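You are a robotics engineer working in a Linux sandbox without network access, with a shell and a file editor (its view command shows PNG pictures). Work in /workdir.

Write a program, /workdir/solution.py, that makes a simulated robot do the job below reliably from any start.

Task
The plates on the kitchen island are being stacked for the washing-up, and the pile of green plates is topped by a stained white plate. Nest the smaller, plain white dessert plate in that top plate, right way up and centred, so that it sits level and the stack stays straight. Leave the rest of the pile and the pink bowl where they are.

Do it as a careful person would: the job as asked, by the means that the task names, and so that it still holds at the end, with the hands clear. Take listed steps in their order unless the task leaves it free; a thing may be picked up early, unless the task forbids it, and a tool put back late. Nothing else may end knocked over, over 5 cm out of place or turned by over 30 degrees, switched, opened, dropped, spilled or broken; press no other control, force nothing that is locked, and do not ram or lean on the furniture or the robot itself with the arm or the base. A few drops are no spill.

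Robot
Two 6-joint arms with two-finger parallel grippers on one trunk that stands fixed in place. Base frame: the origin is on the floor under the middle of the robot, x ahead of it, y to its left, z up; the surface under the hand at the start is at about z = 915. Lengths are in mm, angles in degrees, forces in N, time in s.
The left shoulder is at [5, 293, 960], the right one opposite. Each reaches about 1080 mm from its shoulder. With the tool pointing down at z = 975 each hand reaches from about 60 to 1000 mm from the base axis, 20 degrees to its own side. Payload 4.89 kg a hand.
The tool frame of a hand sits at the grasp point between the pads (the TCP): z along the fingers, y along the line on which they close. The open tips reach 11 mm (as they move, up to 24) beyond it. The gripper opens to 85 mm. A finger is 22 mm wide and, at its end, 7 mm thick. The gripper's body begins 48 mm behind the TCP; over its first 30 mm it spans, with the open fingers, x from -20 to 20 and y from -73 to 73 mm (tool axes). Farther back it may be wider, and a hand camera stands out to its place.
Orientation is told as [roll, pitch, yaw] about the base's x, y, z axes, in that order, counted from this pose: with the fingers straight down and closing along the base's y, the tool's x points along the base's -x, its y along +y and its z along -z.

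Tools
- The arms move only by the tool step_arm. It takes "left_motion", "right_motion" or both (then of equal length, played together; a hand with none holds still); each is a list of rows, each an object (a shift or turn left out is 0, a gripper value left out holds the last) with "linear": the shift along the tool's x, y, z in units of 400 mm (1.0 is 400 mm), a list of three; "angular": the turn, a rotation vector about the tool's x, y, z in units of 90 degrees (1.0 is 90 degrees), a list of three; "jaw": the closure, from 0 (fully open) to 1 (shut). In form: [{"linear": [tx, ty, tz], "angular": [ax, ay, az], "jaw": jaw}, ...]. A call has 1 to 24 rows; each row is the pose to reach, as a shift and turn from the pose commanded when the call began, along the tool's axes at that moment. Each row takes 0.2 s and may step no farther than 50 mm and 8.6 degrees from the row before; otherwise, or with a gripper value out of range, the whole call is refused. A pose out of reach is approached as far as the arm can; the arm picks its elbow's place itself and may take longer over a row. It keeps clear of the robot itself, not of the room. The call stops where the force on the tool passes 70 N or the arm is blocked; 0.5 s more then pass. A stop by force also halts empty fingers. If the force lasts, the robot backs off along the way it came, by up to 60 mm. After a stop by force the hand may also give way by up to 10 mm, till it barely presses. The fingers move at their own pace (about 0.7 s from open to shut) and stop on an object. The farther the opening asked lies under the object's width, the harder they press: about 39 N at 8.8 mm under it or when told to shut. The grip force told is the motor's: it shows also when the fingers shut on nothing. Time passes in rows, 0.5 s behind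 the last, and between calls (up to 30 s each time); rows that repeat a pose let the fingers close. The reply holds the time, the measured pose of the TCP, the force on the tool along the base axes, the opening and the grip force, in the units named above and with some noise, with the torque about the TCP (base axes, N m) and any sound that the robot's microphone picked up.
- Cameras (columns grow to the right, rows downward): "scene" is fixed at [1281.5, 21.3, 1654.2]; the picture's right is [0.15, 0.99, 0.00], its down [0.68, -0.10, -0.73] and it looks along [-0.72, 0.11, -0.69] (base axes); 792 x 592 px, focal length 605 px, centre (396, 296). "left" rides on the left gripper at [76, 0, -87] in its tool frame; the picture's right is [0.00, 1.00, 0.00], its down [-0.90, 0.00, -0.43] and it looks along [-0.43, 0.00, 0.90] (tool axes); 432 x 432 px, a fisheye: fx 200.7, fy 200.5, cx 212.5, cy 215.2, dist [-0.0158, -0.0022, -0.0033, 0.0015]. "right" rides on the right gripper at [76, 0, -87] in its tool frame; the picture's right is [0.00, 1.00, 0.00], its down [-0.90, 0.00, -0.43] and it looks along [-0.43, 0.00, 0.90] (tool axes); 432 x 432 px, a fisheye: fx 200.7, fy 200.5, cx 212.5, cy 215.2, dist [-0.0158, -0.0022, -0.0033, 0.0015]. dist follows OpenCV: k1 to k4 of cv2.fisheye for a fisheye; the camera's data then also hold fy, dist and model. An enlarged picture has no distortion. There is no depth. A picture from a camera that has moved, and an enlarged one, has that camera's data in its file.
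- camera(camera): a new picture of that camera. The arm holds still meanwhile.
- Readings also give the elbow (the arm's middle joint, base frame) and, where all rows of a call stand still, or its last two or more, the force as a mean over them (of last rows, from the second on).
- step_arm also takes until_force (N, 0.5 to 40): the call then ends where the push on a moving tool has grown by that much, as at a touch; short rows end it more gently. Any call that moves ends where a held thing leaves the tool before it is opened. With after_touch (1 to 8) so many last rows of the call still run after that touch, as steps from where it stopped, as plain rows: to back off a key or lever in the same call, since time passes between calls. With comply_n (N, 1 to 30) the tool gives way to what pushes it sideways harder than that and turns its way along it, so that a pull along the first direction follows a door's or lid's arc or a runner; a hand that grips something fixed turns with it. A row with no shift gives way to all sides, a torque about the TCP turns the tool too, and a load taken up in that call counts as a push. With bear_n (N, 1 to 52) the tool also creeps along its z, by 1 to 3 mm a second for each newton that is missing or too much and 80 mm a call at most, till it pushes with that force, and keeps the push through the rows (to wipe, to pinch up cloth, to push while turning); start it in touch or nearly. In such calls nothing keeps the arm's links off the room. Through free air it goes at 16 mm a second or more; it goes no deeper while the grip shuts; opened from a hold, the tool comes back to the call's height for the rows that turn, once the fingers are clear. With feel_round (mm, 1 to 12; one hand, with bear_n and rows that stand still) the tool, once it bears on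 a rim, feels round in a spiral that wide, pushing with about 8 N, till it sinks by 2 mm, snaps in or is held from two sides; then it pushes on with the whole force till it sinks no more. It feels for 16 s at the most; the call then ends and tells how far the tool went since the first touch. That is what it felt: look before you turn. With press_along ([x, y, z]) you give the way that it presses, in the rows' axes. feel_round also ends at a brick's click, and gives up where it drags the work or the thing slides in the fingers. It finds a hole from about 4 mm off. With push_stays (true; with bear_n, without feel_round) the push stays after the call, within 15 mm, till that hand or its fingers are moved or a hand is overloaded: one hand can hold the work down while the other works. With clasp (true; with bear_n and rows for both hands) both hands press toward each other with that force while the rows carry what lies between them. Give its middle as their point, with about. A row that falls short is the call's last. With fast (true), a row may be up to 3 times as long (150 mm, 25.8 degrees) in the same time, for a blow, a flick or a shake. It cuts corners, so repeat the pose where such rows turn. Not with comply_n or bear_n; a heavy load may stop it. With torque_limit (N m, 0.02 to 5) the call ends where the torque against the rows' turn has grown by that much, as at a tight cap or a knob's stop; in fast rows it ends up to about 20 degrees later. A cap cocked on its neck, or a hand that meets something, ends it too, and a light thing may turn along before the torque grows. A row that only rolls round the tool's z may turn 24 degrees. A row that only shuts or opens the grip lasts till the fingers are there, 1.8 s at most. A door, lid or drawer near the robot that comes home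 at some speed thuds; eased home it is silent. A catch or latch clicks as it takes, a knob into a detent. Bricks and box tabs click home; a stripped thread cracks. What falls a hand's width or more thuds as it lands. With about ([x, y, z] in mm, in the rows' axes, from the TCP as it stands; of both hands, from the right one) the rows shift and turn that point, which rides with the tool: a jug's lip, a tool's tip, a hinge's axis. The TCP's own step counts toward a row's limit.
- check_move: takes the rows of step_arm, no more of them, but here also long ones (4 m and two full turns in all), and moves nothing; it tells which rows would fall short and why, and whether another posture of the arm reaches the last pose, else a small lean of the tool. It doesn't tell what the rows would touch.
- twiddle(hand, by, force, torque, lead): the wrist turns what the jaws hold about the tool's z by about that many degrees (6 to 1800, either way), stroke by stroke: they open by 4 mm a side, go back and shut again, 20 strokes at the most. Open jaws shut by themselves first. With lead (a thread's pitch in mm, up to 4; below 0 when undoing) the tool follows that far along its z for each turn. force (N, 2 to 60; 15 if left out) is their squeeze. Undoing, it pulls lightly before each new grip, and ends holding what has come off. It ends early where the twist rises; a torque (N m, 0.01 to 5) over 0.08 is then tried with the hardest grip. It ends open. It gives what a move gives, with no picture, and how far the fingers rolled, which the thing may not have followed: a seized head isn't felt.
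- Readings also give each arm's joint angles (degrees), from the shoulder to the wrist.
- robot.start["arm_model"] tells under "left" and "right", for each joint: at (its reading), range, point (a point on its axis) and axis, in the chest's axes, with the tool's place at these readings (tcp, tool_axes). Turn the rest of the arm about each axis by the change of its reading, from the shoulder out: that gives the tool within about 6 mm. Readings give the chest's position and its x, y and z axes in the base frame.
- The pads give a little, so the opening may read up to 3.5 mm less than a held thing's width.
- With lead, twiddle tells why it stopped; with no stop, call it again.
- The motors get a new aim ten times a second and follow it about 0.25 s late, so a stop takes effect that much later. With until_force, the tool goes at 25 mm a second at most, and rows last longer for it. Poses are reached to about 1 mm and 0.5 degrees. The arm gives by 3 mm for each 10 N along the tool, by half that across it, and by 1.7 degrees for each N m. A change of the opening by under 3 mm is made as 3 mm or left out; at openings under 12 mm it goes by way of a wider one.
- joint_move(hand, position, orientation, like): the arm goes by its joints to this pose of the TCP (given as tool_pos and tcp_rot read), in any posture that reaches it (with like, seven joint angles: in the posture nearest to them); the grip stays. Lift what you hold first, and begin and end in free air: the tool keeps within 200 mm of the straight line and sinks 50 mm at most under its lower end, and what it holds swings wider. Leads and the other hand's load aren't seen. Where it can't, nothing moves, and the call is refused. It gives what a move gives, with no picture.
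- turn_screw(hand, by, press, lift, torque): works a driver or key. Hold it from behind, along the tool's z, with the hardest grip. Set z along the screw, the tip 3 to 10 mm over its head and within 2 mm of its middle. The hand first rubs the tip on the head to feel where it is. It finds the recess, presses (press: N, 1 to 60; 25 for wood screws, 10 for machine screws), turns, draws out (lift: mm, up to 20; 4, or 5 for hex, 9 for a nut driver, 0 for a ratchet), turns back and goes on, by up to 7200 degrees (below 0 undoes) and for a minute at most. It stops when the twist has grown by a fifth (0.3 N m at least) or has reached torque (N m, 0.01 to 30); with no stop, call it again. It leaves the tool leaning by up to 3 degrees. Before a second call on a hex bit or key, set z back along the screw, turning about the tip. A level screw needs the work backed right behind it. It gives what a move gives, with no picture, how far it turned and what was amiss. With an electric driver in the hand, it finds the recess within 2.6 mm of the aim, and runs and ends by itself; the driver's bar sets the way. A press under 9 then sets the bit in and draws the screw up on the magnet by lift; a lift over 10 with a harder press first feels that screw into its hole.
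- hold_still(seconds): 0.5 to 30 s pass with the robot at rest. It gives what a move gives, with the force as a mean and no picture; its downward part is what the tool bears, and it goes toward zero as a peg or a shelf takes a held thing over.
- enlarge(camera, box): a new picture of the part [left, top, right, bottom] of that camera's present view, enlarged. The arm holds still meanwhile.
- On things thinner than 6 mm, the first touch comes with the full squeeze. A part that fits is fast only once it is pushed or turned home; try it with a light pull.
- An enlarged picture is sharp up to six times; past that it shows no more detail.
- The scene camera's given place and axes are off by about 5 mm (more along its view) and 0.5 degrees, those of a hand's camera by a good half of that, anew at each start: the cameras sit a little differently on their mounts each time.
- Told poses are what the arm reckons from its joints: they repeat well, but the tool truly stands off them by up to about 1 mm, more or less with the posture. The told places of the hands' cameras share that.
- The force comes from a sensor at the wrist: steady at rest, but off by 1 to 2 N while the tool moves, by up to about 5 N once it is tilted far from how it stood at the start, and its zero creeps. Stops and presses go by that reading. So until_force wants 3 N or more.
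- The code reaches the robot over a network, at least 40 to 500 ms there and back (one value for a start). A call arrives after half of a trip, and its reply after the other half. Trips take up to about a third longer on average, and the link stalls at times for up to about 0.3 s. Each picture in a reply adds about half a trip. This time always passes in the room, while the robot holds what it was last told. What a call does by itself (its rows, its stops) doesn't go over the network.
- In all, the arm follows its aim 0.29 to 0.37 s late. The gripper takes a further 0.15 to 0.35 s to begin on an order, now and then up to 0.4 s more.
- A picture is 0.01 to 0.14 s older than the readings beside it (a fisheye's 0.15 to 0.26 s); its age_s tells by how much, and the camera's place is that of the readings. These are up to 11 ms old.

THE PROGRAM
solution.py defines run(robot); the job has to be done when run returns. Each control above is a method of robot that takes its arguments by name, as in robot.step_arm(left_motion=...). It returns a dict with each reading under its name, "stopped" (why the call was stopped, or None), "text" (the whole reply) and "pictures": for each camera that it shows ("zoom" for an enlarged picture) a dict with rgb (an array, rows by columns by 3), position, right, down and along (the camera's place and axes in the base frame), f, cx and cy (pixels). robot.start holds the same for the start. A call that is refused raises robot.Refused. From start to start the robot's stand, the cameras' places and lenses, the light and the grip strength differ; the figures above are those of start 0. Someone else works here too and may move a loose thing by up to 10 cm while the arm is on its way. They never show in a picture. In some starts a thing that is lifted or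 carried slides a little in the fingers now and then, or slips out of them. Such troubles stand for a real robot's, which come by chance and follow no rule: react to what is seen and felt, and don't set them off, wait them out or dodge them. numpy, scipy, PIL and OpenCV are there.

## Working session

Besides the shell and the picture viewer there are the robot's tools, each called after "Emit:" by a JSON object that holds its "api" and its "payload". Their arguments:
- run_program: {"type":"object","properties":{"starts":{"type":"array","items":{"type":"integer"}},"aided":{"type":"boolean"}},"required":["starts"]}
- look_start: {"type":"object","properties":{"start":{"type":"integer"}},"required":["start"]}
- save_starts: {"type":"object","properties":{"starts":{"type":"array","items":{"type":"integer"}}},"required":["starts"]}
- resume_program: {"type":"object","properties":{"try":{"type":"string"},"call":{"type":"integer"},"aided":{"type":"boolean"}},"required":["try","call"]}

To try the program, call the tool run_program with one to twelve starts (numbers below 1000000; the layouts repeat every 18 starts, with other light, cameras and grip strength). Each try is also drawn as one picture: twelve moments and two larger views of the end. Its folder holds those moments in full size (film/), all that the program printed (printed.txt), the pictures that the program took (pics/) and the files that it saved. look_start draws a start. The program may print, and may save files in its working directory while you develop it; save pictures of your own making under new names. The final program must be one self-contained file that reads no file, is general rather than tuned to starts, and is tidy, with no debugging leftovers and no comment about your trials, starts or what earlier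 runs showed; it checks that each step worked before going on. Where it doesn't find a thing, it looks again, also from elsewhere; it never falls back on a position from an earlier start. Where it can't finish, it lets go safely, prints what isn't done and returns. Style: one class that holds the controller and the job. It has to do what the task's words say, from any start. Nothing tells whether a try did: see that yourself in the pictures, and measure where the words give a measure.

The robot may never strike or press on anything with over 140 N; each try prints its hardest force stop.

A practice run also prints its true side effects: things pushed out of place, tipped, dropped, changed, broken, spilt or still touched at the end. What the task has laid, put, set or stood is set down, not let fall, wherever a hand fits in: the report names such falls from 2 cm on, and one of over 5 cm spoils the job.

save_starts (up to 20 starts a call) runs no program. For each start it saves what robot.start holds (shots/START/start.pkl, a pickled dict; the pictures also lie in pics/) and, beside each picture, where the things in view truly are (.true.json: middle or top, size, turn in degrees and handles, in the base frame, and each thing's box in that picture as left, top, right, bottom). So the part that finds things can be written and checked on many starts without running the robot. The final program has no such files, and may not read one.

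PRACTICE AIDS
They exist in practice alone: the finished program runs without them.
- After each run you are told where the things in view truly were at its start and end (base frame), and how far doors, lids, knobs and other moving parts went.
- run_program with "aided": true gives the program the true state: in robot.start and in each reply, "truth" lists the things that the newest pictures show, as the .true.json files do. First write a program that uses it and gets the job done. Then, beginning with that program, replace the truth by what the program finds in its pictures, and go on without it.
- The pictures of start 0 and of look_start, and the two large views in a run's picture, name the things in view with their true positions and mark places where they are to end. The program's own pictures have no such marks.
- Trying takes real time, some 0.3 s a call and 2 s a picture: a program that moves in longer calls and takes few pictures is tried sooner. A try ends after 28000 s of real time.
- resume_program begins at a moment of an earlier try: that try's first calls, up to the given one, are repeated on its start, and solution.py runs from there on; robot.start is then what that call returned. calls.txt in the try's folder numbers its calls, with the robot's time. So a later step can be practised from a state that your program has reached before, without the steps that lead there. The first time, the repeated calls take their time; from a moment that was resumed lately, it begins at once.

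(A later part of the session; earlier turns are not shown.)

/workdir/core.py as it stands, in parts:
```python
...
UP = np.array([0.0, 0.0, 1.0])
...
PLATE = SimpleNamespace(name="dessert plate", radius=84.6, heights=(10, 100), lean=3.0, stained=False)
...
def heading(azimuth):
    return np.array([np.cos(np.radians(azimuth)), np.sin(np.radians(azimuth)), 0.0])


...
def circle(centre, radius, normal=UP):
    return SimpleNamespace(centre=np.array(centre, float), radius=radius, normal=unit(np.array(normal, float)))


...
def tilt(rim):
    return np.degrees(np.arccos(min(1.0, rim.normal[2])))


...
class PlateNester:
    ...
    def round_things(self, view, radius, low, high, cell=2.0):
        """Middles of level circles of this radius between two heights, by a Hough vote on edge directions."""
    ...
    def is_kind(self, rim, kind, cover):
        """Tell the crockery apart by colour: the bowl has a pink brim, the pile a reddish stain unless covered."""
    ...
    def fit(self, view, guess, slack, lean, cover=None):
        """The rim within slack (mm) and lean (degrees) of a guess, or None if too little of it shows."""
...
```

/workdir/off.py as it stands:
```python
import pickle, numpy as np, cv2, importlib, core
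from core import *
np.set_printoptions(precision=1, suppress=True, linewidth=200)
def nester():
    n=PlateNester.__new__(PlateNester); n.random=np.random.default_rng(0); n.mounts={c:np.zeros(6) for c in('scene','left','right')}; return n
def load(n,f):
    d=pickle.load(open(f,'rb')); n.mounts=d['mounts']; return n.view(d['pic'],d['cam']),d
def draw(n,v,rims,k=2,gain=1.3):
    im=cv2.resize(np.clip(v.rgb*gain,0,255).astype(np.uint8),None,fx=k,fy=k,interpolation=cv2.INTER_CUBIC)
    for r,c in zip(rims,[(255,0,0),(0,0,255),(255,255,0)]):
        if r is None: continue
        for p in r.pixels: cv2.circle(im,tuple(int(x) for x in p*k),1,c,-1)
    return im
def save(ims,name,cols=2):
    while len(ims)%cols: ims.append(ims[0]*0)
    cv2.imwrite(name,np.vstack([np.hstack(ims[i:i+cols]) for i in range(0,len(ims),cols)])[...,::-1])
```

```bash
cd /workdir && cat runs/015_start4/log.txt | cut -c1-190; ls runs/015_start4
```

```text
FIND p01 scene dessert plate [977.8 156.1 979. ] tilt0.4 sup0.98/1.00 err[ 8.9 -6.9 -7. ] ttilt0
 step t4.3 r [733.5, 4.2, 1203.2] [-0.1, -47.6, 32.0] F[0.5, -1.5, 0.6] w85.1 
FIT p02 r84.6 [966.8 164.4 982.5] d[-11.    8.4   3.5] tilt0.1 sup1.00/1.00 err[-2.2  1.4 -3.5] ttilt0
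FIND p03 scene pile [763.8 -83.2 947.9] tilt0.2 sup0.87/1.00 err[ 6.8 -5.2 -8.1] ttiltNone
 step t8.2 r [703.6, -112.1, 1150.2] [0.2, -20.4, 25.9] F[0.0, -0.5, 0.8] w85.1 
FIT p04 r97.6 [754.  -77.2 955. ] d[-9.8  6.   7. ] tilt0.2 sup0.94/1.00 err[-3.   0.8 -1. ] ttiltNone
 step t11.3 r [729.3, 11.9, 1203.5] [0.0, -47.9, 32.6] F[0.0, -1.4, 0.6] w85.1 
 join t15.2 l [817.1, 289.8, 1095.1] [0.1, 66.2, 140.0] F[-1.1, -0.4, 1.5] w85.1 
 step t17.5 l [817.3, 290.1, 1095.1] [0.3, 65.9, 140.2] F[0.1, -0.7, 1.2] w18.2 
FIT p05 r84.6 [968.5 164.7 983.1] d[1.8 0.3 0.6] tilt0.0 sup0.92/1.00 err[-0.5  1.7 -2.9] ttilt0
 step t22.0 l [836.2, 210.5, 1094.4] [-61.9, -0.1, 85.2] F[-0.5, -0.4, 1.4] w18.2 
FIT p06 r84.6 [968.2 163.  984.1] d[ 1.4 -1.4  1.6] tilt0.2 sup1.00/1.00 err[-0.8  0.  -1.9] ttilt0
 step t25.5 l [910.9, 279.7, 1087.6] [-66.8, 0.3, 41.0] F[-1.3, 0.0, 0.9] w18.2 
FIT p07 r84.6 [968.2 162.7 984.8] d[ 1.4 -1.7  2.4] tilt0.2 sup0.92/1.00 err[-0.8 -0.3 -1.2] ttilt0
 step t28.0 l [906.5, 274.1, 1056.8] [-74.8, 0.1, 45.3] F[-0.5, -0.4, 1.5] w18.2 
FIT p08 r84.6 [967.9 163.3 984.2] d[ 1.2 -1.2  1.7] tilt0.1 sup0.97/1.00 err[-1.   0.3 -1.8] ttilt0
FIT p09 r84.6 [965.8 163.7 983.1] d[-1.  -0.8  0.7] tilt0.1 sup1.00/1.00 err[-3.2  0.7 -2.9] ttilt0
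RECON [ 0.9 -0.7  0.5 -0.1  0.2 -0. ] [967.9 162.8 982.7] tilt0.1 err[-1.1 -0.3 -3.3] ttilt0
GRIP -45.0 10 pitch15.0 cost-7.2
 step t30.8 l [882.7, 248.5, 1064.6] [-74.8, 0.1, 44.8] F[-0.8, 0.3, 1.8] w18.2 
 step t32.9 l [882.7, 248.3, 995.7] [-75.5, 0.0, 44.7] F[0.0, -0.2, 2.2] w18.2 
FIT p10 r84.6 [968.3 162.7 982.5] d[ 0.4 -0.1 -0.2] tilt0.1 sup1.00/1.00 err[-0.7 -0.3 -3.5] ttilt0
 step t35.5 l [899.9, 230.9, 989.2] [-74.8, 0.1, 45.1] F[-0.5, 0.4, 1.5] w18.2 
FIT p11 r84.6 [968.2 162.7 982.5] d[ 0.2 -0.1 -0.2] tilt0.1 sup0.92/1.00 err[-0.8 -0.3 -3.5] ttilt0
 step t38.1 l [899.8, 231.0, 988.8] [-74.7, 0.1, 45.1] F[-0.7, 0.6, 1.4] w4.8 
 step t40.5 l [895.3, 235.6, 1010.7] [-68.2, 0.0, 45.3] F[-0.6, 0.2, -1.1] w4.8 
 step t42.7 l [880.9, 249.5, 1015.9] [-63.0, -0.2, 45.1] F[0.7, 0.0, -0.7] w4.8 
 step t44.0 l [880.9, 249.7, 1014.7] [-63.2, -0.1, 45.0] F[0.0, 0.3, -0.2] w4.8 
 step t46.0 l [881.1, 249.3, 1014.8] [-62.9, 0.2, 44.8] F[-0.3, 0.0, 0.8] w18.9 
FIT p12 r84.6 [946.8 182.1 989.6] d[-1.4 -0.4 -1. ] tilt12.5 sup0.81/1.00 err[-1.8 -0.4 -2.1] ttilt13
GRIP -45.0 22.0 pitch27.5 cost-19.1
 step t48.3 l [889.5, 240.2, 1011.3] [-62.9, 0.2, 44.8] F[-0.7, 0.2, 1.1] w18.9 
FIT p13 r84.6 [943.4 178.8 991.7] d[-3.4 -3.3  2.1] tilt13.3 sup0.76/1.00 err[-5.3 -3.6  0. ] ttilt13
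SETBACK the plate has moved [([947.0, 184.0, 982.0], 13), ([757.0, -78.0, 945.0], 0), ([969.0, 163.0, 946.0], 0)]
 step t53.1 l [864.5, 265.5, 1017.2] [-62.9, 0.2, 44.8] F[-0.1, -0.7, 1.4] w18.9 
 step t54.5 l [833.0, 296.5, 1065.8] [-62.3, 0.3, 45.0] F[-0.4, 0.0, 1.1] w18.9 
FIT p14 r84.6 [943.7 178.9 991.5] d[ 0.3  0.1 -0.3] tilt13.3 sup0.80/1.00 err[-4.9 -3.5 -0.3] ttilt13
 step t57.4 r [693.9, -106.7, 1151.2] [-0.1, -21.5, 26.4] F[1.2, -0.7, 0.7] w85.1 
FIT p15 r97.6 [755.6 -78.4 953.8] d[ 1.6 -1.2 -1.1] tilt0.2 sup0.97/1.00 err[-1.4 -0.4 -2.2] ttiltNone
 step t60.7 r [718.9, 27.8, 1203.9] [0.3, -47.9, 34.0] F[-0.7, -1.7, 0.7] w85.1 
 step t65.0 l [794.5, 303.8, 1095.0] [-0.2, 66.1, 139.9] F[-0.5, 0.2, 0.9] w18.9 
FIT p16 r84.6 [946.9 183.2 990. ] d[ 3.2  4.3 -1.4] tilt12.7 sup0.92/1.00 err[-1.6  0.8 -1.7] ttilt13
 step t69.5 l [812.2, 225.7, 1094.9] [-61.8, 0.3, 84.9] F[-0.7, -0.4, 1.1] w18.9 
FIT p17 r84.6 [946.5 183.  989.6] d[ 2.8  4.1 -1.9] tilt12.5 sup0.85/1.00 err[-2.1  0.5 -2.2] ttilt13
 step t73.0 l [894.1, 299.9, 1087.9] [-67.1, 0.3, 37.5] F[-0.9, 0.7, 1.3] w18.9 
FIT p18 r84.6 [947.3 183.3 989.1] d[ 3.6  4.4 -2.3] tilt12.6 sup0.86/1.00 err[-1.3  0.8 -2.6] ttilt13
 step t75.6 l [883.8, 288.4, 1056.5] [-74.9, -0.2, 45.1] F[0.1, 0.1, 1.9] w18.9 
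FIT p19 r84.6 [946.9 183.1 989.3] d[ 3.2  4.2 -2.1] tilt12.5 sup0.94/1.00 err[-1.7  0.6 -2.4] ttilt13
FIT p20 r84.6 [946.1 181.9 990. ] d[ 2.4  3.  -1.4] tilt12.7 sup0.85/1.00 err[-2.4 -0.5 -1.7] ttilt13
SETBACK the plate has moved [([947.0, 184.0, 982.0], 13), ([757.0, -78.0, 945.0], 0), ([969.0, 163.0, 946.0], 0)]
FIT p21 r84.6 [946.5 182.  989.8] d[ 0.4  0.1 -0.3] tilt12.7 sup0.81/1.00 err[-2.1 -0.4 -2. ] ttilt13
 step t80.0 r [696.1, -108.0, 1151.1] [0.0, -21.3, 26.0] F[0.5, -0.8, 1.3] w85.1 
FIT p22 r97.6 [755.7 -78.4 954.1] d[ 0.1 -0.   0.3] tilt0.2 sup0.97/1.00 err[-1.3 -0.4 -1.9] ttiltNone
 step t83.1 r [717.4, 28.3, 1203.9] [0.0, -47.9, 34.3] F[0.5, -1.5, 0.0] w85.1 
 step t87.4 l [797.2, 307.5, 1094.7] [0.6, 66.1, 140.5] F[-0.6, 0.1, 0.8] w18.9 
FIT p23 r84.6 [947.1 183.1 989.6] d[ 0.6  1.1 -0.2] tilt12.7 sup0.85/1.00 err[-1.5  0.7 -2.2] ttilt13
 step t91.8 l [815.0, 228.1, 1095.4] [-61.9, -0.2, 85.3] F[-0.8, -0.5, 1.3] w18.9 
FIT p24 r84.6 [947.2 182.9 989.5] d[ 0.7  0.8 -0.2] tilt12.5 sup0.84/1.00 err[-1.4  0.3 -2.2] ttilt13
 step t95.4 l [899.9, 301.3, 1085.8] [-68.0, 0.1, 37.9] F[-0.7, 0.2, 1.0] w18.9 
FIT p25 r84.6 [947.4 183.  988.7] d[ 0.9  0.9 -1. ] tilt12.5 sup0.86/1.00 err[-1.2  0.5 -3. ] ttilt13
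 step t98.1 l [886.1, 292.2, 1057.4] [-74.8, -0.1, 44.9] F[-0.9, -0.4, 1.2] w18.9 
FIT p26 r84.6 [947.6 182.8 989.1] d[ 1.1  0.7 -0.7] tilt12.4 sup0.86/1.00 err[-1.   0.2 -2.7] ttilt13
FIT p27 r84.6 [946.3 182.  990.1] d[-0.2 -0.1  0.3] tilt12.7 sup0.85/1.00 err[-2.2 -0.5 -1.7] ttilt13
RECON [ 1.   0.4  0.8  0.2  0.1 -0.1] [947.7 183.1 989.3] tilt12.4 err[-0.9  0.6 -2.5] ttilt13
GRIP -45.0 22.0 pitch27.4 cost-19.1
 step t100.9 l [866.5, 264.9, 1064.3] [-62.7, 0.3, 45.0] F[-0.1, 0.1, 0.9] w18.9 
 step t102.4 l [866.6, 264.2, 1028.1] [-62.9, 0.3, 45.0] F[-0.4, -0.1, 1.9] w18.9 
FIT p28 r84.6 [947.5 182.8 989.4] d[-0.2 -0.3  0.1] tilt12.7 sup0.87/1.00 err[-1.1  0.3 -2.4] ttilt13
 step t105.7 l [888.9, 242.0, 1010.7] [-62.3, 0.1, 44.9] F[-0.6, 0.9, 0.9] w18.9 
FIT p29 r84.6 [947.3 182.8 989.5] d[-0.4 -0.3  0.2] tilt12.7 sup0.80/1.00 err[-1.3  0.3 -2.3] ttilt13
 step t108.6 l [889.1, 242.2, 1010.3] [-62.2, 0.4, 45.0] F[-0.5, 0.4, 0.8] w4.8 
 step t111.5 l [888.0, 242.2, 1020.9] [-75.0, -0.1, 44.9] F[-0.5, 0.0, -0.8] w4.8 
FIT p30 r84.6 [ 950.1  181.6 1019.4] d[1.7 0.3 0.5] tilt0.4 sup0.90/1.00 err[ 0.1  0.7 -3.6] ttilt0
HOLD depth 20.5 pitch 14.8 [ -1.2 -21.   84.2]
 step t114.7 r [695.7, -108.1, 1151.0] [0.0, -21.3, 26.0] F[0.4, -0.7, 0.9] w85.1 
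FIT p31 r97.6 [756.4 -77.7 952.5] d[ 0.8  0.7 -1.7] tilt0.2 sup0.97/1.00 err[-0.6  0.3 -3.5] ttiltNone
 step t119.2 l [751.5, 53.5, 1023.0] [-70.8, 0.0, 45.2] F[-0.8, 0.3, -1.1] w4.8 
 step t121.4 l [751.4, 53.4, 1023.3] [-70.8, 0.0, 45.2] F[-0.8, 0.6, 0.3] w9.9 
 step t123.4 l [751.4, 53.4, 1023.2] [-70.8, 0.0, 45.2] F[-0.9, 0.7, 0.2] w25.3 
 step t124.7 l [731.1, 72.9, 1023.8] [-70.9, 0.0, 45.2] F[-0.2, -0.1, 1.6] w25.3 
 step t126.9 l [731.1, 72.8, 1023.8] [-70.8, 0.0, 45.2] F[0.3, 0.0, 1.2] w0.0 
DROPPED 0.72
SETBACK the plate is not in the fingers [([843.0, 54.0, 937.0], 15), ([757.0, -78.0, 945.0], 0), ([969.0, 163.0, 946.0], 0)]
 step t130.9 l [706.4, 98.1, 1030.0] [-70.8, 0.0, 45.2] F[-0.2, -0.2, 1.0] w0.0 
 step t132.3 l [674.5, 129.4, 1064.1] [-70.8, 0.0, 45.2] F[-0.9, 0.1, 1.7] w0.0 
 step t134.4 r [752.9, -39.2, 1168.8] [0.0, -30.3, 28.8] F[0.4, -1.9, 0.6] w85.1 
FIT p32 r84.6 none
FIND p33 right dessert plate [1018.1  202.5  941.8] tilt0.2 sup0.90/1.00 err[175.1 148.6  -5.2] ttilt15
 step t138.0 r [727.4, 14.6, 1202.6] [0.2, -47.4, 32.9] F[0.2, -1.6, 0.3] w85.1 
FIT p34 r84.6 [1018.9  195.5  943.2] d[ 0.7 -7.1  1.4] tilt0.9 sup0.95/1.00 err[175.7 141.5  -3.8] ttilt15
FIND p34 right dessert plate [1017.9  202.3  942. ] tilt0.7 sup0.90/1.00 err[174.8 148.3  -5. ] ttilt15
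FIT p35 r84.6 [1019.1  195.8  943.1] d[ 1.2 -6.5  1.1] tilt0.9 sup0.94/1.00 err[175.9 141.8  -3.9] ttilt15
FIND end right
FIND end scene
 step t144.5 r [719.3, 14.4, 1166.5] [0.0, -29.7, 33.1] F[0.6, -1.1, 1.4] w85.1 
FIND p37 right dessert plate [1022.   194.7  941.1] tilt0.1 sup0.89/1.00 err[179.  140.7  -5.9] ttilt15
 step t147.4 r [730.6, 9.2, 1202.7] [-0.5, -46.9, 33.4] F[0.2, -1.3, 0.1] w85.1 
FIT p38 r84.6 [1018.8  196.5  942.3] d[-3.2  1.8  1.2] tilt0.9 sup0.95/1.00 err[175.6 142.5  -4.7] ttilt15
FIND p38 right dessert plate [1022.   194.5  941.2] tilt0.7 sup0.89/1.00 err[178.9 140.6  -5.8] ttilt15
FIT p39 r84.6 [1018.5  196.3  942.6] d[-3.5  1.8  1.4] tilt0.9 sup0.94/1.00 err[175.4 142.3  -4.4] ttilt15
FIND end right
 step t152.3 r [638.5, -84.7, 1143.6] [0.2, -17.5, 29.7] F[1.1, -1.1, 1.1] w85.1 
FIND p40 right dessert plate [1033.6  208.2  942. ] tilt0.1 sup0.80/1.00 err[190.6 154.2  -5. ] ttilt15
 step t155.7 r [729.3, 12.9, 1204.5] [0.0, -48.3, 33.0] F[-0.1, -1.6, 0.3] w85.1 
FIT p41 r84.6 [1019.2  196.   942.5] d[-14.4 -12.2   0.4] tilt0.9 sup0.94/1.00 err[176.  142.1  -4.5] ttilt15
FIND p41 right dessert plate [1033.7  208.2  942. ] tilt0.4 sup0.80/1.00 err[190.6 154.2  -5. ] ttilt15
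FIT p42 r84.6 [1019.1  196.   942.5] d[-14.6 -12.2   0.5] tilt0.9 sup0.94/1.00 err[175.9 142.   -4.5] ttilt15
FIND end right
 step t160.9 r [813.9, -191.1, 1163.5] [0.0, -28.0, 16.9] F[0.2, -1.5, -0.1] w85.1 
FIND p43 right dessert plate [1009.7  223.5  942.3] tilt0.2 sup0.83/1.00 err[166.6 169.6  -4.7] ttilt15
 step t164.7 r [719.6, 27.4, 1203.1] [-0.2, -47.6, 34.1] F[0.3, -1.5, 0.4] w85.1 
FIT p44 r84.6 [1020.5  194.2  942.2] d[ 10.8 -29.3  -0.1] tilt0.9 sup0.90/0.94 err[177.3 140.2  -4.8] ttilt15
FIND p44 right dessert plate [1010.4  224.1  941.8] tilt1.1 sup0.83/1.00 err[167.3 170.2  -5.2] ttilt15
FIT p45 r84.6 [1020.7  194.4  942.1] d[ 10.3 -29.7   0.3] tilt0.9 sup0.90/0.94 err[177.6 140.4  -4.9] ttilt15
FIND end right
 step t168.9 r [678.7, 81.0, 1197.8] [0.1, -45.1, 39.0] F[0.8, -2.3, 0.2] w85.1 
FIND p46 right dessert plate [1028.6  186.7  941. ] tilt0.2 sup0.88/1.00 err[185.6 132.7  -6. ] ttilt15
 step t171.8 r [734.7, 2.8, 1202.4] [0.0, -47.0, 31.9] F[0.2, -1.8, 0.3] w85.1 
FIT p47 r84.6 [1018.1  197.5  942.3] d[-10.5  10.8   1.3] tilt0.9 sup0.94/1.00 err[175.  143.5  -4.7] ttilt15
FIND p47 right dessert plate [1027.4  186.1  941.7] tilt0.7 sup0.88/1.00 err[184.3 132.2  -5.3] ttilt15
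FIT p48 r84.6 [1017.5  197.1  942.9] d[-9.9 11.   1.2] tilt0.9 sup0.93/1.00 err[174.3 143.2  -4.1] ttilt15
FIND end right
SETBACK the dessert plate is not to be found [([843.0, 54.0, 937.0], 15), ([757.0, -78.0, 945.0], 0), ([969.0, 163.0, 946.0], 0)]
 step t176.3 r [752.9, -38.8, 1168.6] [0.1, -30.5, 28.8] F[-0.2, -1.3, 1.5] w85.1 
FIT p49 r84.6 none
FIND p50 right dessert plate [1015.7  201.5  942.8] tilt0.1 sup0.82/1.00 err[172.6 147.5  -4.2] ttilt15
 step t180.0 r [726.7, 14.3, 1202.2] [-0.1, -47.2, 33.0] F[0.3, -2.1, 0.7] w85.1 
FIT p51 r84.6 [1018.9  195.8  942.8] d[ 3.3 -5.7  0. ] tilt0.9 sup0.95/1.00 err[175.8 141.8  -4.2] ttilt15
FIND p51 right dessert plate [1015.9  201.6  942.6] tilt0.5 sup0.83/1.00 err[172.8 147.6  -4.4] ttilt15
FIT p52 r84.6 [1018.8  195.8  943. ] d[ 2.9 -5.7  0.4] tilt0.9 sup0.95/1.00 err[175.7 141.9  -4. ] ttilt15
FIND end right
FIND end scene
 step t186.1 r [720.3, 15.3, 1166.7] [0.0, -29.5, 33.3] F[0.2, -1.3, 0.4] w85.1 
FIND p54 right dessert plate [1021.9  194.9  941.5] tilt0.2 sup0.89/1.00 err[178.9 140.9  -5.5] ttilt15
 step t188.9 r [730.1, 9.3, 1202.7] [-0.1, -47.5, 32.9] F[-0.4, -1.7, -0.2] w85.1 
FIT p55 r84.6 [1018.7  196.5  942.5] d[-3.2  1.7  1. ] tilt0.9 sup0.93/1.00 err[175.6 142.6  -4.5] ttilt15
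FIND p55 right dessert plate [1021.5  194.5  941.8] tilt0.8 sup0.90/1.00 err[178.4 140.6  -5.2] ttilt15
FIT p56 r84.6 [1019.   196.7  942.4] d[-2.5  2.2  0.6] tilt0.9 sup0.94/1.00 err[175.8 142.7  -4.6] ttilt15
FIND end right
 step t193.4 r [638.9, -85.0, 1145.0] [0.0, -17.2, 30.0] F[1.6, -0.5, 1.1] w85.1 
FIND p57 right dessert plate [1033.8  208.2  941.8] tilt0.1 sup0.81/1.00 err[190.8 154.2  -5.2] ttilt15
 step t196.7 r [728.3, 11.9, 1203.9] [0.1, -48.3, 32.8] F[0.5, -1.9, -0.2] w85.1 
FIT p58 r84.6 [1019.8  196.8  942.4] d[-14.  -11.5   0.6] tilt0.9 sup0.94/1.00 err[176.6 142.8  -4.6] ttilt15
FIND p58 right dessert plate [1032.9  207.5  942.3] tilt0.6 sup0.83/1.00 err[189.8 153.5  -4.7] ttilt15
FIT p59 r84.6 [1019.7  196.7  942.2] d[-13.2 -10.8  -0.1] tilt0.9 sup0.94/1.00 err[176.5 142.7  -4.8] ttilt15
FIND end right
 step t201.6 r [814.4, -191.1, 1163.7] [0.1, -27.8, 16.6] F[0.3, -1.5, 0.9] w85.1 
FIND p60 right dessert plate [1008.7  221.2  943.4] tilt0.2 sup0.78/1.00 err[165.6 167.3  -3.6] ttilt15
 step t205.2 r [719.2, 26.8, 1202.6] [-0.2, -47.6, 34.4] F[0.1, -2.4, 0.9] w85.1 
FIT p61 r84.6 [1020.   194.2  942.7] d[ 11.4 -27.   -0.7] tilt0.9 sup0.91/0.97 err[176.9 140.3  -4.3] ttilt15
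FIND p61 right dessert plate [1007.6  218.8  944.4] tilt1.3 sup0.78/1.00 err[164.4 164.9  -2.6] ttilt15
FIT p62 r84.6 [1020.3  194.3  942.5] d[ 12.7 -24.5  -2. ] tilt0.9 sup0.94/1.00 err[177.2 140.4  -4.5] ttilt15
FIND end right
 step t209.4 r [679.0, 80.9, 1198.1] [-0.1, -44.9, 38.7] F[0.4, -1.8, 0.4] w85.1 
FIND p63 right dessert plate [1029.8  187.2  940.4] tilt0.1 sup0.88/1.00 err[186.8 133.2  -6.6] ttilt15
 step t212.3 r [735.1, 3.4, 1202.0] [0.3, -47.2, 32.2] F[0.0, -1.1, 0.0] w85.1 
FIT p64 r84.6 [1017.8  197.4  943.1] d[-12.   10.1   2.7] tilt0.9 sup0.93/1.00 err[174.6 143.4  -3.9] ttilt15
FIND p64 right dessert plate [1029.2  186.9  940.8] tilt0.5 sup0.89/1.00 err[186.1 132.9  -6.2] ttilt15
FIT p65 r84.6 [1017.7  197.2  943.2] d[-11.5  10.3   2.4] tilt0.9 sup0.93/1.00 err[174.5 143.2  -3.8] ttilt15
FIND end right
SETBACK the dessert plate is not to be found [([843.0, 54.0, 937.0], 15), ([757.0, -78.0, 945.0], 0), ([969.0, 163.0, 946.0], 0)]
 step t216.5 r [752.4, -39.6, 1168.6] [0.1, -30.8, 28.7] F[-0.7, -1.4, 0.5] w85.1 
FIT p66 r84.6 none
FIND p67 right dessert plate [1019.   203.   941.2] tilt0.2 sup0.85/1.00 err[176.  149.   -5.8] ttilt15
 step t220.0 r [727.4, 14.5, 1202.0] [-0.3, -47.2, 33.3] F[0.4, -1.5, 0.5] w85.1 
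FIT p68 r84.6 [1019.2  195.6  942.7] d[ 0.2 -7.4  1.6] tilt0.9 sup0.94/1.00 err[176.1 141.7  -4.3] ttilt15
FIND p68 right dessert plate [1019.6  203.4  940.7] tilt0.8 sup0.85/1.00 err[176.6 149.5  -6.3] ttilt15
FIT p69 r84.6 [1019.1  195.7  942.9] d[-0.6 -7.7  2.2] tilt0.9 sup0.95/1.00 err[175.9 141.8  -4.1] ttilt15
FIND end right
FIND end scene
 step t226.5 r [719.6, 14.7, 1166.8] [0.0, -29.6, 33.1] F[0.4, -1.6, 1.3] w85.1 
FIND p71 right dessert plate [1021.9  194.6  941.2] tilt0.1 sup0.89/1.00 err[178.9 140.6  -5.8] ttilt15
 step t229.3 r [730.6, 8.9, 1202.5] [0.3, -47.1, 32.3] F[0.4, -1.7, 0.4] w85.1 
FIT p72 r84.6 [1018.7  196.6  942.9] d[-3.2  2.1  1.7] tilt0.9 sup0.94/1.00 err[175.6 142.7  -4.1] ttilt15
FIND p72 right dessert plate [1021.8  194.3  941.4] tilt0.6 sup0.89/1.00 err[178.7 140.4  -5.6] ttilt15
FIT p73 r84.6 [1018.7  196.6  942.8] d[-3.   2.3  1.4] tilt0.9 sup0.93/1.00 err[175.6 142.7  -4.2] ttilt15
FIND end right
 step t234.4 r [639.7, -84.9, 1144.7] [-0.3, -17.3, 30.3] F[0.1, -0.5, 0.7] w85.1 
FIND p74 right dessert plate [1033.1  207.9  942.3] tilt0.1 sup0.88/1.00 err[190.1 153.9  -4.7] ttilt15
 step t237.8 r [729.3, 12.6, 1204.3] [0.5, -48.1, 32.4] F[0.3, -1.8, 1.2] w85.1 
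FIT p75 r84.6 [1019.3  196.2  942.4] d[-13.9 -11.7   0.1] tilt0.9 sup0.95/1.00 err[176.1 142.3  -4.6] ttilt15
FIND p75 right dessert plate [1033.2  207.7  942.4] tilt0.6 sup0.87/1.00 err[190.1 153.8  -4.6] ttilt15
FIT p76 r84.6 [1019.2  196.4  942.5] d[-14.  -11.3   0.1] tilt0.9 sup0.93/1.00 err[176.1 142.4  -4.5] ttilt15
FIND end right
 step t243.1 r [814.1, -191.7, 1164.0] [-0.2, -28.1, 17.1] F[0.8, -1.1, 0.2] w85.1 
FIND p77 right dessert plate [1008.2  221.   944. ] tilt0.2 sup0.74/1.00 err[165.2 167.   -3. ] ttilt15
 step t246.8 r [720.3, 27.3, 1203.7] [0.1, -47.6, 33.7] F[0.3, -1.9, 0.9] w85.1 
FIT p78 r84.6 [1019.4  193.9  942.5] d[ 11.2 -27.1  -1.5] tilt0.9 sup0.96/1.00 err[176.3 139.9  -4.5] ttilt15
FIND p78 right dessert plate [1008.4  220.8  943.9] tilt1.3 sup0.76/1.00 err[165.3 166.9  -3.1] ttilt15
FIT p79 r84.6 [1019.5  194.   942.4] d[ 11.1 -26.8  -1.5] tilt0.9 sup0.94/1.00 err[176.4 140.1  -4.6] ttilt15
FIND end right
 step t251.0 r [678.9, 80.9, 1197.4] [0.3, -45.1, 39.0] F[-0.2, -2.5, 0.4] w85.1 
FIND p80 right dessert plate [1028.9  186.9  940.8] tilt0.2 sup0.90/1.00 err[185.9 132.9  -6.2] ttilt15
 step t253.9 r [733.7, 3.2, 1202.9] [-0.2, -47.2, 32.1] F[0.9, -1.9, 0.1] w85.1 
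FIT p81 r84.6 [1018.2  197.2  942.8] d[-10.7  10.3   2. ] tilt0.9 sup0.92/1.00 err[175.1 143.3  -4.2] ttilt15
FIND p81 right dessert plate [1028.1  186.5  941.4] tilt0.6 sup0.89/1.00 err[185.  132.6  -5.6] ttilt15
FIT p82 r84.6 [1017.7  196.8  943.2] d[-10.4  10.3   1.9] tilt0.9 sup0.91/1.00 err[174.6 142.9  -3.8] ttilt15
FIND end right
SETBACK the dessert plate is not to be found [([843.0, 54.0, 937.0], 15), ([757.0, -78.0, 945.0], 0), ([969.0, 163.0, 946.0], 0)]
 step t258.4 r [753.0, -39.7, 1169.1] [0.2, -30.6, 28.8] F[0.4, -1.7, 1.3] w85.1 
FIT p83 r84.6 none
FIND p84 right dessert plate [1018.2  202.2  941.4] tilt0.2 sup0.84/1.00 err[175.2 148.2  -5.6] ttilt15
 step t261.9 r [727.5, 13.8, 1201.6] [-0.4, -47.1, 33.3] F[0.5, -2.4, 0.3] w85.1 
FIT p85 r84.6 [1019.3  196.2  942.4] d[ 1.  -5.9  1. ] tilt0.9 sup0.94/1.00 err[176.1 142.3  -4.6] ttilt15
FIND p85 right dessert plate [1018.6  202.3  941.2] tilt0.8 sup0.84/1.00 err[175.5 148.5  -5.8] ttilt15
FIT p86 r84.6 [1019.3  196.3  942.3] d[ 0.7 -6.   1.1] tilt0.9 sup0.94/1.00 err[176.2 142.3  -4.7] ttilt15
FIND end right
FIND end scene
 step t268.0 r [720.1, 15.2, 1166.8] [0.3, -29.6, 32.9] F[0.3, -1.7, 1.3] w85.1 
FIND p88 right dessert plate [1021.7  194.7  941.6] tilt0.1 sup0.89/1.00 err[178.7 140.7  -5.4] ttilt15
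 step t271.0 r [730.1, 9.4, 1202.7] [-0.4, -47.1, 33.2] F[0.1, -1.7, 0.8] w85.1 
FIT p89 r84.6 [1018.5  196.3  942.8] d[-3.3  1.6  1.2] tilt0.9 sup0.94/1.00 err[175.3 142.4  -4.2] ttilt15
FIND p89 right dessert plate [1021.1  194.3  942. ] tilt0.6 sup0.88/1.00 err[178.  140.3  -5. ] ttilt15
FIT p90 r84.6 [1018.5  196.3  942.8] d[-2.6  2.   0.8] tilt0.9 sup0.94/1.00 err[175.4 142.3  -4.2] ttilt15
FIND end right
 step t276.0 r [638.6, -84.6, 1144.0] [0.1, -17.5, 29.9] F[0.6, -1.4, 0.9] w85.1 
FIND p91 right dessert plate [1033.7  208.2  942.3] tilt0.1 sup0.86/1.00 err[190.7 154.2  -4.7] ttilt15
 step t279.4 r [728.8, 12.3, 1203.7] [-0.2, -48.3, 32.9] F[0.1, -2.0, 0.9] w85.1 
FIT p92 r84.6 [1019.6  196.1  942.3] d[-14.1 -12.1   0.1] tilt0.9 sup0.92/1.00 err[176.4 142.2  -4.7] ttilt15
FIND p92 right dessert plate [1034.1  208.4  942. ] tilt0.8 sup0.88/1.00 err[191.  154.5  -5. ] ttilt15
FIT p93 r84.6 [1019.7  196.3  942.3] d[-14.4 -12.    0.3] tilt0.9 sup0.96/1.00 err[176.6 142.4  -4.7] ttilt15
FIND end right
 step t284.6 r [815.2, -190.4, 1163.7] [0.3, -27.8, 16.9] F[0.5, -1.5, 0.9] w85.1 
FIND p94 right dessert plate [1007.9  220.3  943.7] tilt0.2 sup0.77/1.00 err[164.9 166.3  -3.3] ttilt15
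 step t288.3 r [720.0, 26.6, 1202.7] [-0.3, -47.3, 34.1] F[-0.3, -1.6, 0.6] w85.1 
FIT p95 r84.6 [1020.5  194.5  942. ] d[ 12.6 -25.7  -1.7] tilt0.9 sup0.96/1.00 err[177.4 140.6  -5. ] ttilt15
FIND p95 right dessert plate [1008.8  220.8  943. ] tilt1.3 sup0.79/1.00 err[165.6 167.   -4. ] ttilt15
FIT p96 r84.6 [1020.7  194.7  942. ] d[ 11.9 -26.2  -1. ] tilt0.9 sup0.95/1.00 err[177.5 140.7  -5. ] ttilt15
FIND end right
 step t292.5 r [679.4, 80.7, 1197.6] [0.2, -45.3, 38.8] F[0.2, -1.4, 1.3] w85.1 
FIND p97 right dessert plate [1029.2  187.3  940.8] tilt0.1 sup0.85/1.00 err[186.2 133.3  -6.2] ttilt15
 step t295.6 r [734.3, 3.4, 1202.1] [0.0, -47.2, 32.2] F[-0.4, -1.9, 0.5] w85.1 
FIT p98 r84.6 [1017.7  197.   943.5] d[-11.4   9.7   2.7] tilt0.8 sup0.94/1.00 err[174.6 143.1  -3.5] ttilt15
FIND p98 right dessert plate [1029.1  187.2  940.9] tilt0.5 sup0.85/1.00 err[186.  133.3  -6.1] ttilt15
FIT p99 r84.6 [1017.8  197.1  943.3] d[-11.3   9.9   2.5] tilt0.9 sup0.93/1.00 err[174.7 143.1  -3.7] ttilt15
FIND end right
SETBACK the dessert plate is not to be found [([843.0, 54.0, 937.0], 15), ([757.0, -78.0, 945.0], 0), ([969.0, 163.0, 946.0], 0)]
 step t300.1 r [752.3, -39.2, 1168.9] [-0.1, -30.4, 28.7] F[-0.4, -2.3, 0.9] w85.1 
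FIT p100 r84.6 none
FIND p101 right dessert plate [1018.8  202.9  940.9] tilt0.1 sup0.84/1.00 err[175.8 148.9  -6.1] ttilt15
 step t303.7 r [727.9, 14.4, 1202.5] [0.0, -47.5, 32.9] F[-0.3, -1.6, 1.0] w85.1 
FIT p102 r84.6 [1019.3  196.1  942.5] d[ 0.5 -6.7  1.5] tilt0.9 sup0.95/1.00 err[176.2 142.2  -4.5] ttilt15
FIND p102 right dessert plate [1018.5  202.5  941.2] tilt0.6 sup0.85/1.00 err[175.4 148.6  -5.8] ttilt15
FIT p103 r84.6 [1019.3  196.2  942.6] d[ 0.8 -6.4  1.4] tilt0.9 sup0.93/1.00 err[176.1 142.2  -4.4] ttilt15
FIND end right
FIND end scene
 step t310.1 r [719.1, 13.9, 1166.8] [-0.1, -29.3, 33.5] F[-0.4, -1.7, 0.8] w85.1 
FIND p105 right dessert plate [1023.7  195.6  940.7] tilt0.2 sup0.91/1.00 err[180.7 141.6  -6.3] ttilt15
 step t313.1 r [731.2, 9.0, 1202.4] [0.3, -47.5, 32.4] F[-0.2, -2.2, 0.9] w85.1 
FIT p106 r84.6 [1018.5  196.8  942.3] d[-5.2  1.2  1.6] tilt0.9 sup0.94/1.00 err[175.4 142.8  -4.7] ttilt15
FIND p106 right dessert plate [1022.5  194.7  941.6] tilt1.0 sup0.91/1.00 err[179.4 140.8  -5.4] ttilt15
FIT p107 r84.6 [1018.2  196.6  942.6] d[-4.3  1.8  1.1] tilt0.9 sup0.94/1.00 err[175.1 142.6  -4.3] ttilt15
FIND end right
 step t318.1 r [638.8, -84.7, 1145.1] [-0.1, -17.4, 30.0] F[-0.1, -1.1, 1.2] w85.1 
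FIND p108 right dessert plate [1033.7  207.9  942. ] tilt0.1 sup0.86/1.00 err[190.7 153.9  -5. ] ttilt15
 step t321.5 r [728.5, 12.1, 1203.8] [0.2, -48.1, 32.8] F[0.2, -2.0, 1.3] w85.1 
FIT p109 r84.6 [1019.4  196.4  942.6] d[-14.3 -11.6   0.6] tilt0.9 sup0.92/1.00 err[176.2 142.4  -4.4] ttilt15
FIND p109 right dessert plate [1033.3  207.5  942.2] tilt0.7 sup0.86/1.00 err[190.2 153.6  -4.8] ttilt15
FIT p110 r84.6 [1019.4  196.4  942.6] d[-13.9 -11.2   0.3] tilt0.9 sup0.93/1.00 err[176.3 142.4  -4.4] ttilt15
FIND end right
 step t327.1 r [814.7, -190.9, 1163.8] [-0.3, -28.0, 16.8] F[0.0, -1.5, 0.4] w85.1 
FIND p111 right dessert plate [1009.3  222.4  942.7] tilt0.2 sup0.74/1.00 err[166.3 168.4  -4.3] ttilt15
 step t330.9 r [719.0, 26.9, 1203.7] [0.1, -47.6, 34.1] F[0.2, -2.0, 0.6] w85.1 
FIT p112 r84.6 [1020.9  194.3  941.8] d[ 11.6 -28.1  -0.9] tilt0.8 sup0.92/0.98 err[177.8 140.3  -5.2] ttilt15
FIND p112 right dessert plate [1010.8  224.3  941.3] tilt1.2 sup0.75/1.00 err[167.8 170.5  -5.7] ttilt15
FIT p113 r84.6 [1023.1  195.3  940.5] d[ 12.3 -29.   -0.8] tilt0.8 sup0.86/0.99 err[180.  141.4  -6.5] ttilt15
FIND end right
 step t335.4 r [678.6, 81.0, 1198.2] [0.4, -45.1, 38.7] F[0.3, -2.7, 1.2] w85.1 
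FIND p114 right dessert plate [1027.8  186.5  941.5] tilt0.2 sup0.90/1.00 err[184.8 132.5  -5.5] ttilt15
 step t338.3 r [734.5, 3.3, 1201.9] [-0.2, -47.2, 32.5] F[0.0, -1.8, 1.3] w85.1 
FIT p115 r84.6 [1017.9  197.2  943.2] d[-9.9 10.7  1.7] tilt0.9 sup0.92/1.00 err[174.8 143.3  -3.8] ttilt15
FIND p115 right dessert plate [1030.9  187.6  939.7] tilt0.7 sup0.90/1.00 err[187.9 133.7  -7.3] ttilt15
FIT p116 r84.6 [1018.7  197.6  942.5] d[-12.2   9.9   2.8] tilt0.9 sup0.94/1.00 err[175.6 143.6  -4.5] ttilt15
FIND end right
SETBACK the dessert plate is not to be found [([843.0, 54.0, 937.0], 15), ([757.0, -78.0, 945.0], 0), ([969.0, 163.0, 946.0], 0)]
calls.txt
film
film.png
log.txt
p01.pkl
p02.pkl
p03.pkl
p04.pkl
p05.pkl
p06.pkl
p07.pkl
p08.pkl
p09.pkl
p10.pkl
p100.pkl
p101.pkl
p102.pkl
p103.pkl
p104.pkl
p105.pkl
p106.pkl
p107.pkl
p108.pkl
p109.pkl
p11.pkl
p110.pkl
p111.pkl
p112.pkl
p113.pkl
p114.pkl
p115.pkl
p116.pkl
p12.pkl
p13.pkl
p14.pkl
p15.pkl
p16.pkl
p17.pkl
p18.pkl
p19.pkl
p20.pkl
p21.pkl
p22.pkl
p23.pkl
p24.pkl
p25.pkl
p26.pkl
p27.pkl
p28.pkl
p29.pkl
p30.pkl
p31.pkl
p32.pkl
p33.pkl
p34.pkl
p35.pkl
p36.pkl
p37.pkl
p38.pkl
p39.pkl
p40.pkl
p41.pkl
p42.pkl
p43.pkl
p44.pkl
p45.pkl
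p46.pkl
p47.pkl
p48.pkl
p49.pkl
p50.pkl
p51.pkl
p52.pkl
p53.pkl
p54.pkl
p55.pkl
p56.pkl
p57.pkl
p58.pkl
p59.pkl
p60.pkl
p61.pkl
p62.pkl
p63.pkl
p64.pkl
p65.pkl
p66.pkl
p67.pkl
p68.pkl
p69.pkl
p70.pkl
p71.pkl
p72.pkl
p73.pkl
p74.pkl
p75.pkl
p76.pkl
p77.pkl
p78.pkl
p79.pkl
p80.pkl
p81.pkl
p82.pkl
p83.pkl
p84.pkl
p85.pkl
p86.pkl
p87.pkl
p88.pkl
p89.pkl
p90.pkl
p91.pkl
p92.pkl
p93.pkl
p94.pkl
p95.pkl
p96.pkl
p97.pkl
p98.pkl
p99.pkl
pics
printed.txt
solution.py
```

```bash
cd /workdir && cat > t13.py <<'E'
from off import *
n=nester()
ims=[]
for k in ('12','13','33','36','37','32'):
    v,d=load(n,f'runs/015_start4/p{k}.pkl')
    im=v.rgb
    print(k,im.shape,d['cam'])
    if k=='36': im=im[200:480,250:600]
    s=600/max(im.shape[:2]); im=cv2.resize(im,None,fx=s,fy=s,interpolation=cv2.INTER_CUBIC)
    c=np.zeros((600,600,3),np.uint8); c[:im.shape[0],:im.shape[1]]=im[:600,:600]; ims.append(c)
save(ims,'o.png',3)
E
python3 t13.py
```

```text
12 (432, 432, 3) right
13 (432, 432, 3) right
33 (432, 432, 3) right
36 (592, 792, 3) scene
37 (432, 432, 3) right
32 (432, 432, 3) right
```

View /workdir/o.png

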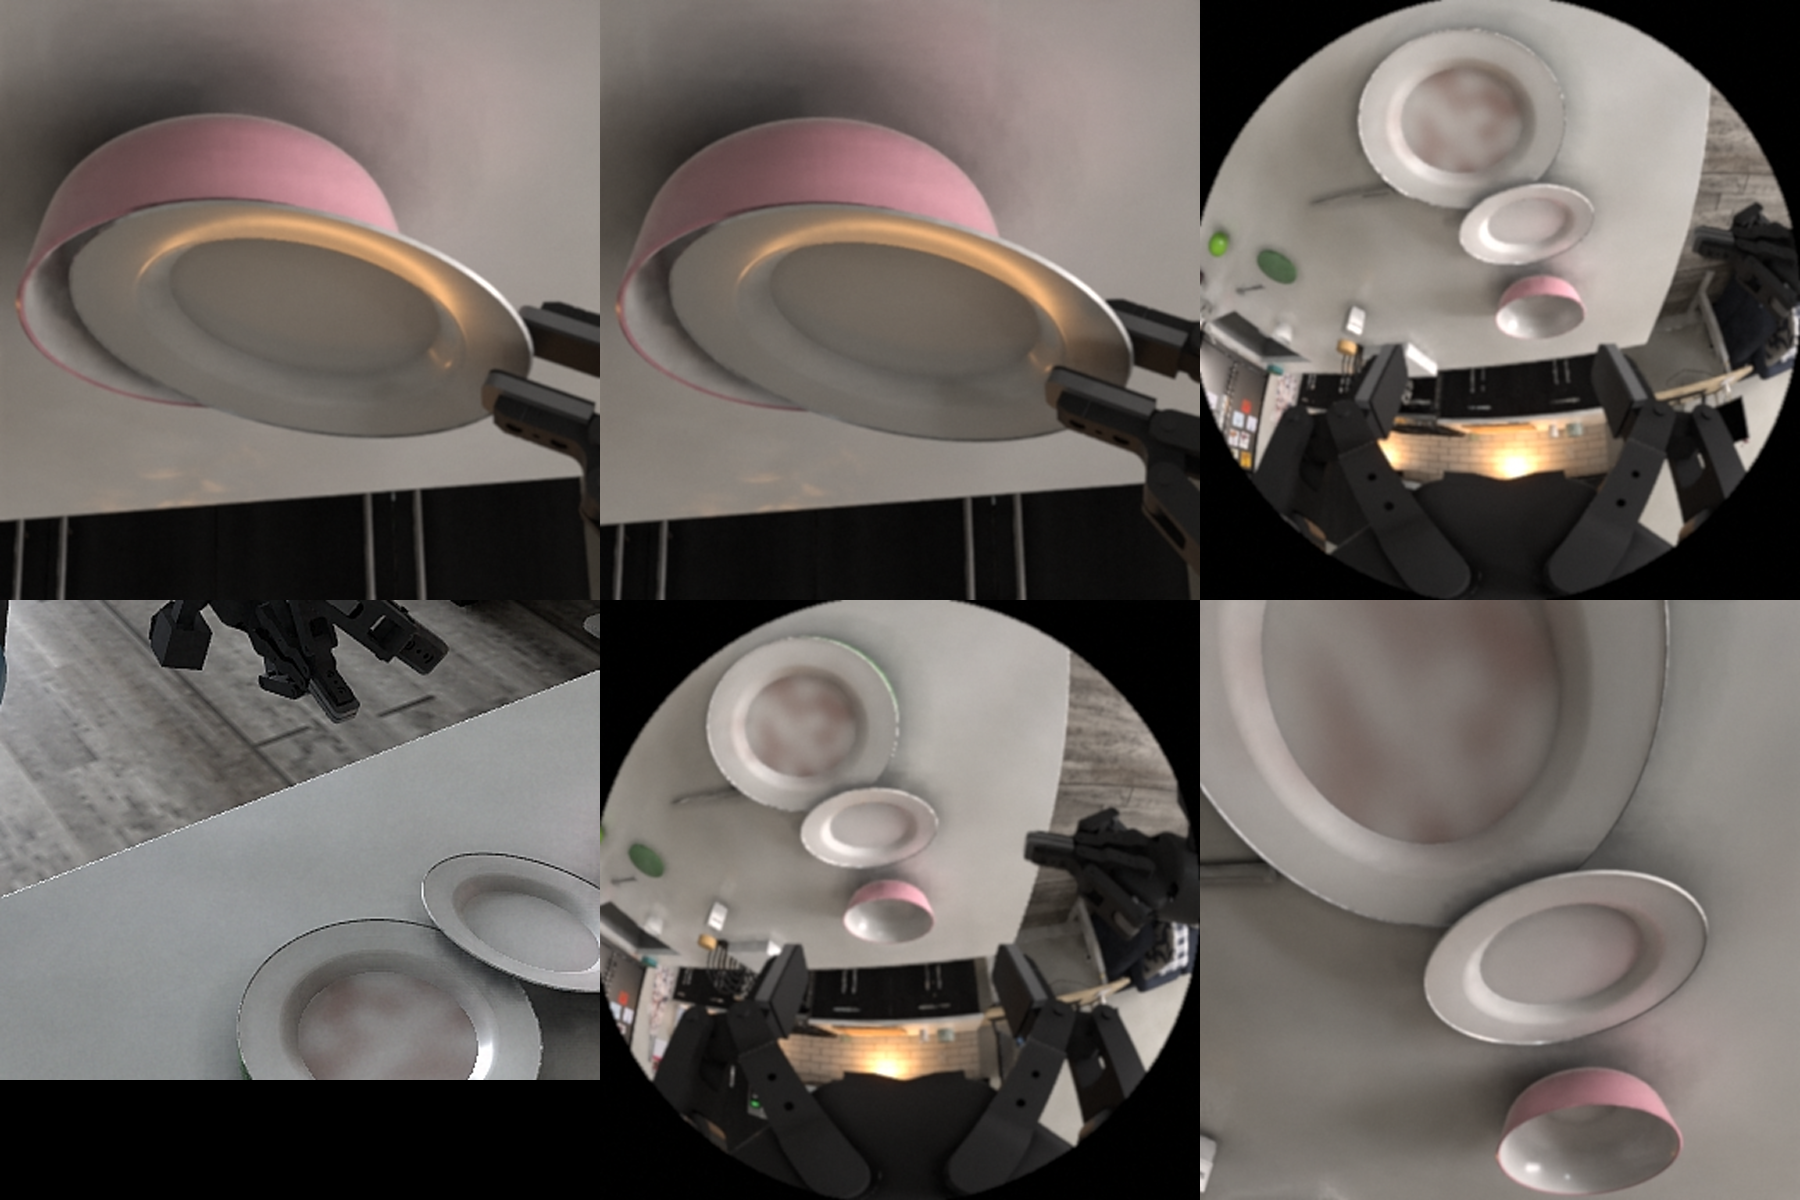

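```bash
cd /workdir && cat > t14.py <<'E'
from off import *
import time
n=nester()
for k in ('33','36','37','40','43','46'):
    v,d=load(n,f'runs/015_start4/p{k}.pkl')
    t=time.time(); seeds=n.round_things(v,PLATE.radius,925,1015); print(k,d['cam'],round(time.time()-t,2),np.array(seeds).round().tolist())
    leaning = [UP + 0.3 * heading(azimuth) for azimuth in range(0, 360, 45)]
    for nn in leaning:
        r=n.fit(v,circle([843,54,947],PLATE.radius,nn),18,9,None)
        if r: print('    ',r.centre,round(tilt(r),1),round(r.support,2),n.is_kind(r,PLATE,None))
E
python3 t14.py; ls shots | head -30; cat t9.py
```

```text
33 right 0.21 [[1014.0, 196.0, 947.0], [738.0, -83.0, 991.0], [756.0, -96.0, 966.0], [779.0, -83.0, 947.0], [735.0, -73.0, 960.0], [742.0, -90.0, 925.0]]
     [844.   54.7 945.5] 15.3 0.9 True
     [843.9  54.7 945.7] 15.3 0.9 True
     [844.   54.8 945.5] 15.3 0.9 True
36 scene 0.09 [[769.0, -148.0, 1021.0], [994.0, 221.0, 925.0], [779.0, -87.0, 941.0], [774.0, -160.0, 1009.0], [751.0, -48.0, 925.0], [773.0, -60.0, 941.0]]
     [852.4  48.2 941.4] 15.3 0.98 True
     [852.4  48.  941.5] 15.3 0.97 True
     [852.4  47.8 941.7] 15.3 0.98 True
37 right 0.15 [[1017.0, 191.0, 947.0], [740.0, -76.0, 982.0], [772.0, -85.0, 953.0], [756.0, -97.0, 947.0], [732.0, -69.0, 960.0], [742.0, -89.0, 925.0]]
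     [843.8  54.6 945.1] 15.5 0.89 True
     [843.7  54.7 945.1] 15.5 0.9 True
     [843.8  54.7 945. ] 15.5 0.9 True
40 right 0.15 [[727.0, -87.0, 986.0], [1027.0, 200.0, 947.0], [763.0, -90.0, 959.0], [701.0, -95.0, 1004.0], [737.0, -88.0, 933.0], [748.0, -98.0, 959.0]]
     [845.   55.  943.3] 15.0 0.68 True
     [845.1  55.  943.2] 15.0 0.69 True
43 right 0.15 [[752.0, -95.0, 982.0], [1009.0, 215.0, 947.0], [766.0, -97.0, 960.0], [742.0, -120.0, 1004.0], [739.0, -74.0, 925.0], [746.0, -43.0, 925.0]]
     [844.4  54.3 945.7] 14.9 0.81 False
     [844.4  54.2 945.8] 14.9 0.82 False
     [844.4  54.2 945.7] 14.9 0.81 False
46 right 0.16 [[1023.0, 182.0, 947.0], [859.0, 41.0, 925.0], [840.0, 51.0, 925.0], [876.0, 56.0, 925.0], [1047.0, 207.0, 933.0], [859.0, 58.0, 925.0]]
     [840.8  53.2 947.8] 14.7 0.86 True
     [840.9  53.2 947.7] 14.7 0.86 True
     [840.8  53.2 947.8] 14.8 0.85 True
0
1
10
11
12
13
14
15
16
17
2
3
4
5
6
7
8
9
from off import *
import json,time
n=nester()
for s in range(18):
    st=pickle.load(open(f'shots/{s}/start.pkl','rb')); n.robot=SimpleNamespace(camera=lambda camera:st)
    th=json.load(open(f'shots/{s}/pics/000_scene.true.json'))['things']
    P=np.array([t for t in th if t['name']=='snack plate'][0]['centre'])+[0,0,10]
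    S=np.array([t for t in th if t['name']=='lunch plate' and 'top' in t][0]['top'])+[0,0,16]
    o=[]
    for cam in ('scene','right'):
        a=next(n.find(cam,PLATE,None),None); b=next(n.find(cam,PILE,a),None)
        o+=[('none' if r is None else f'{np.linalg.norm(r.centre-T):.0f} {r.support:.2f}/{r.seen:.2f}') for r,T in((a,P),(b,S))]
    print(s,' | '.join(o))
```

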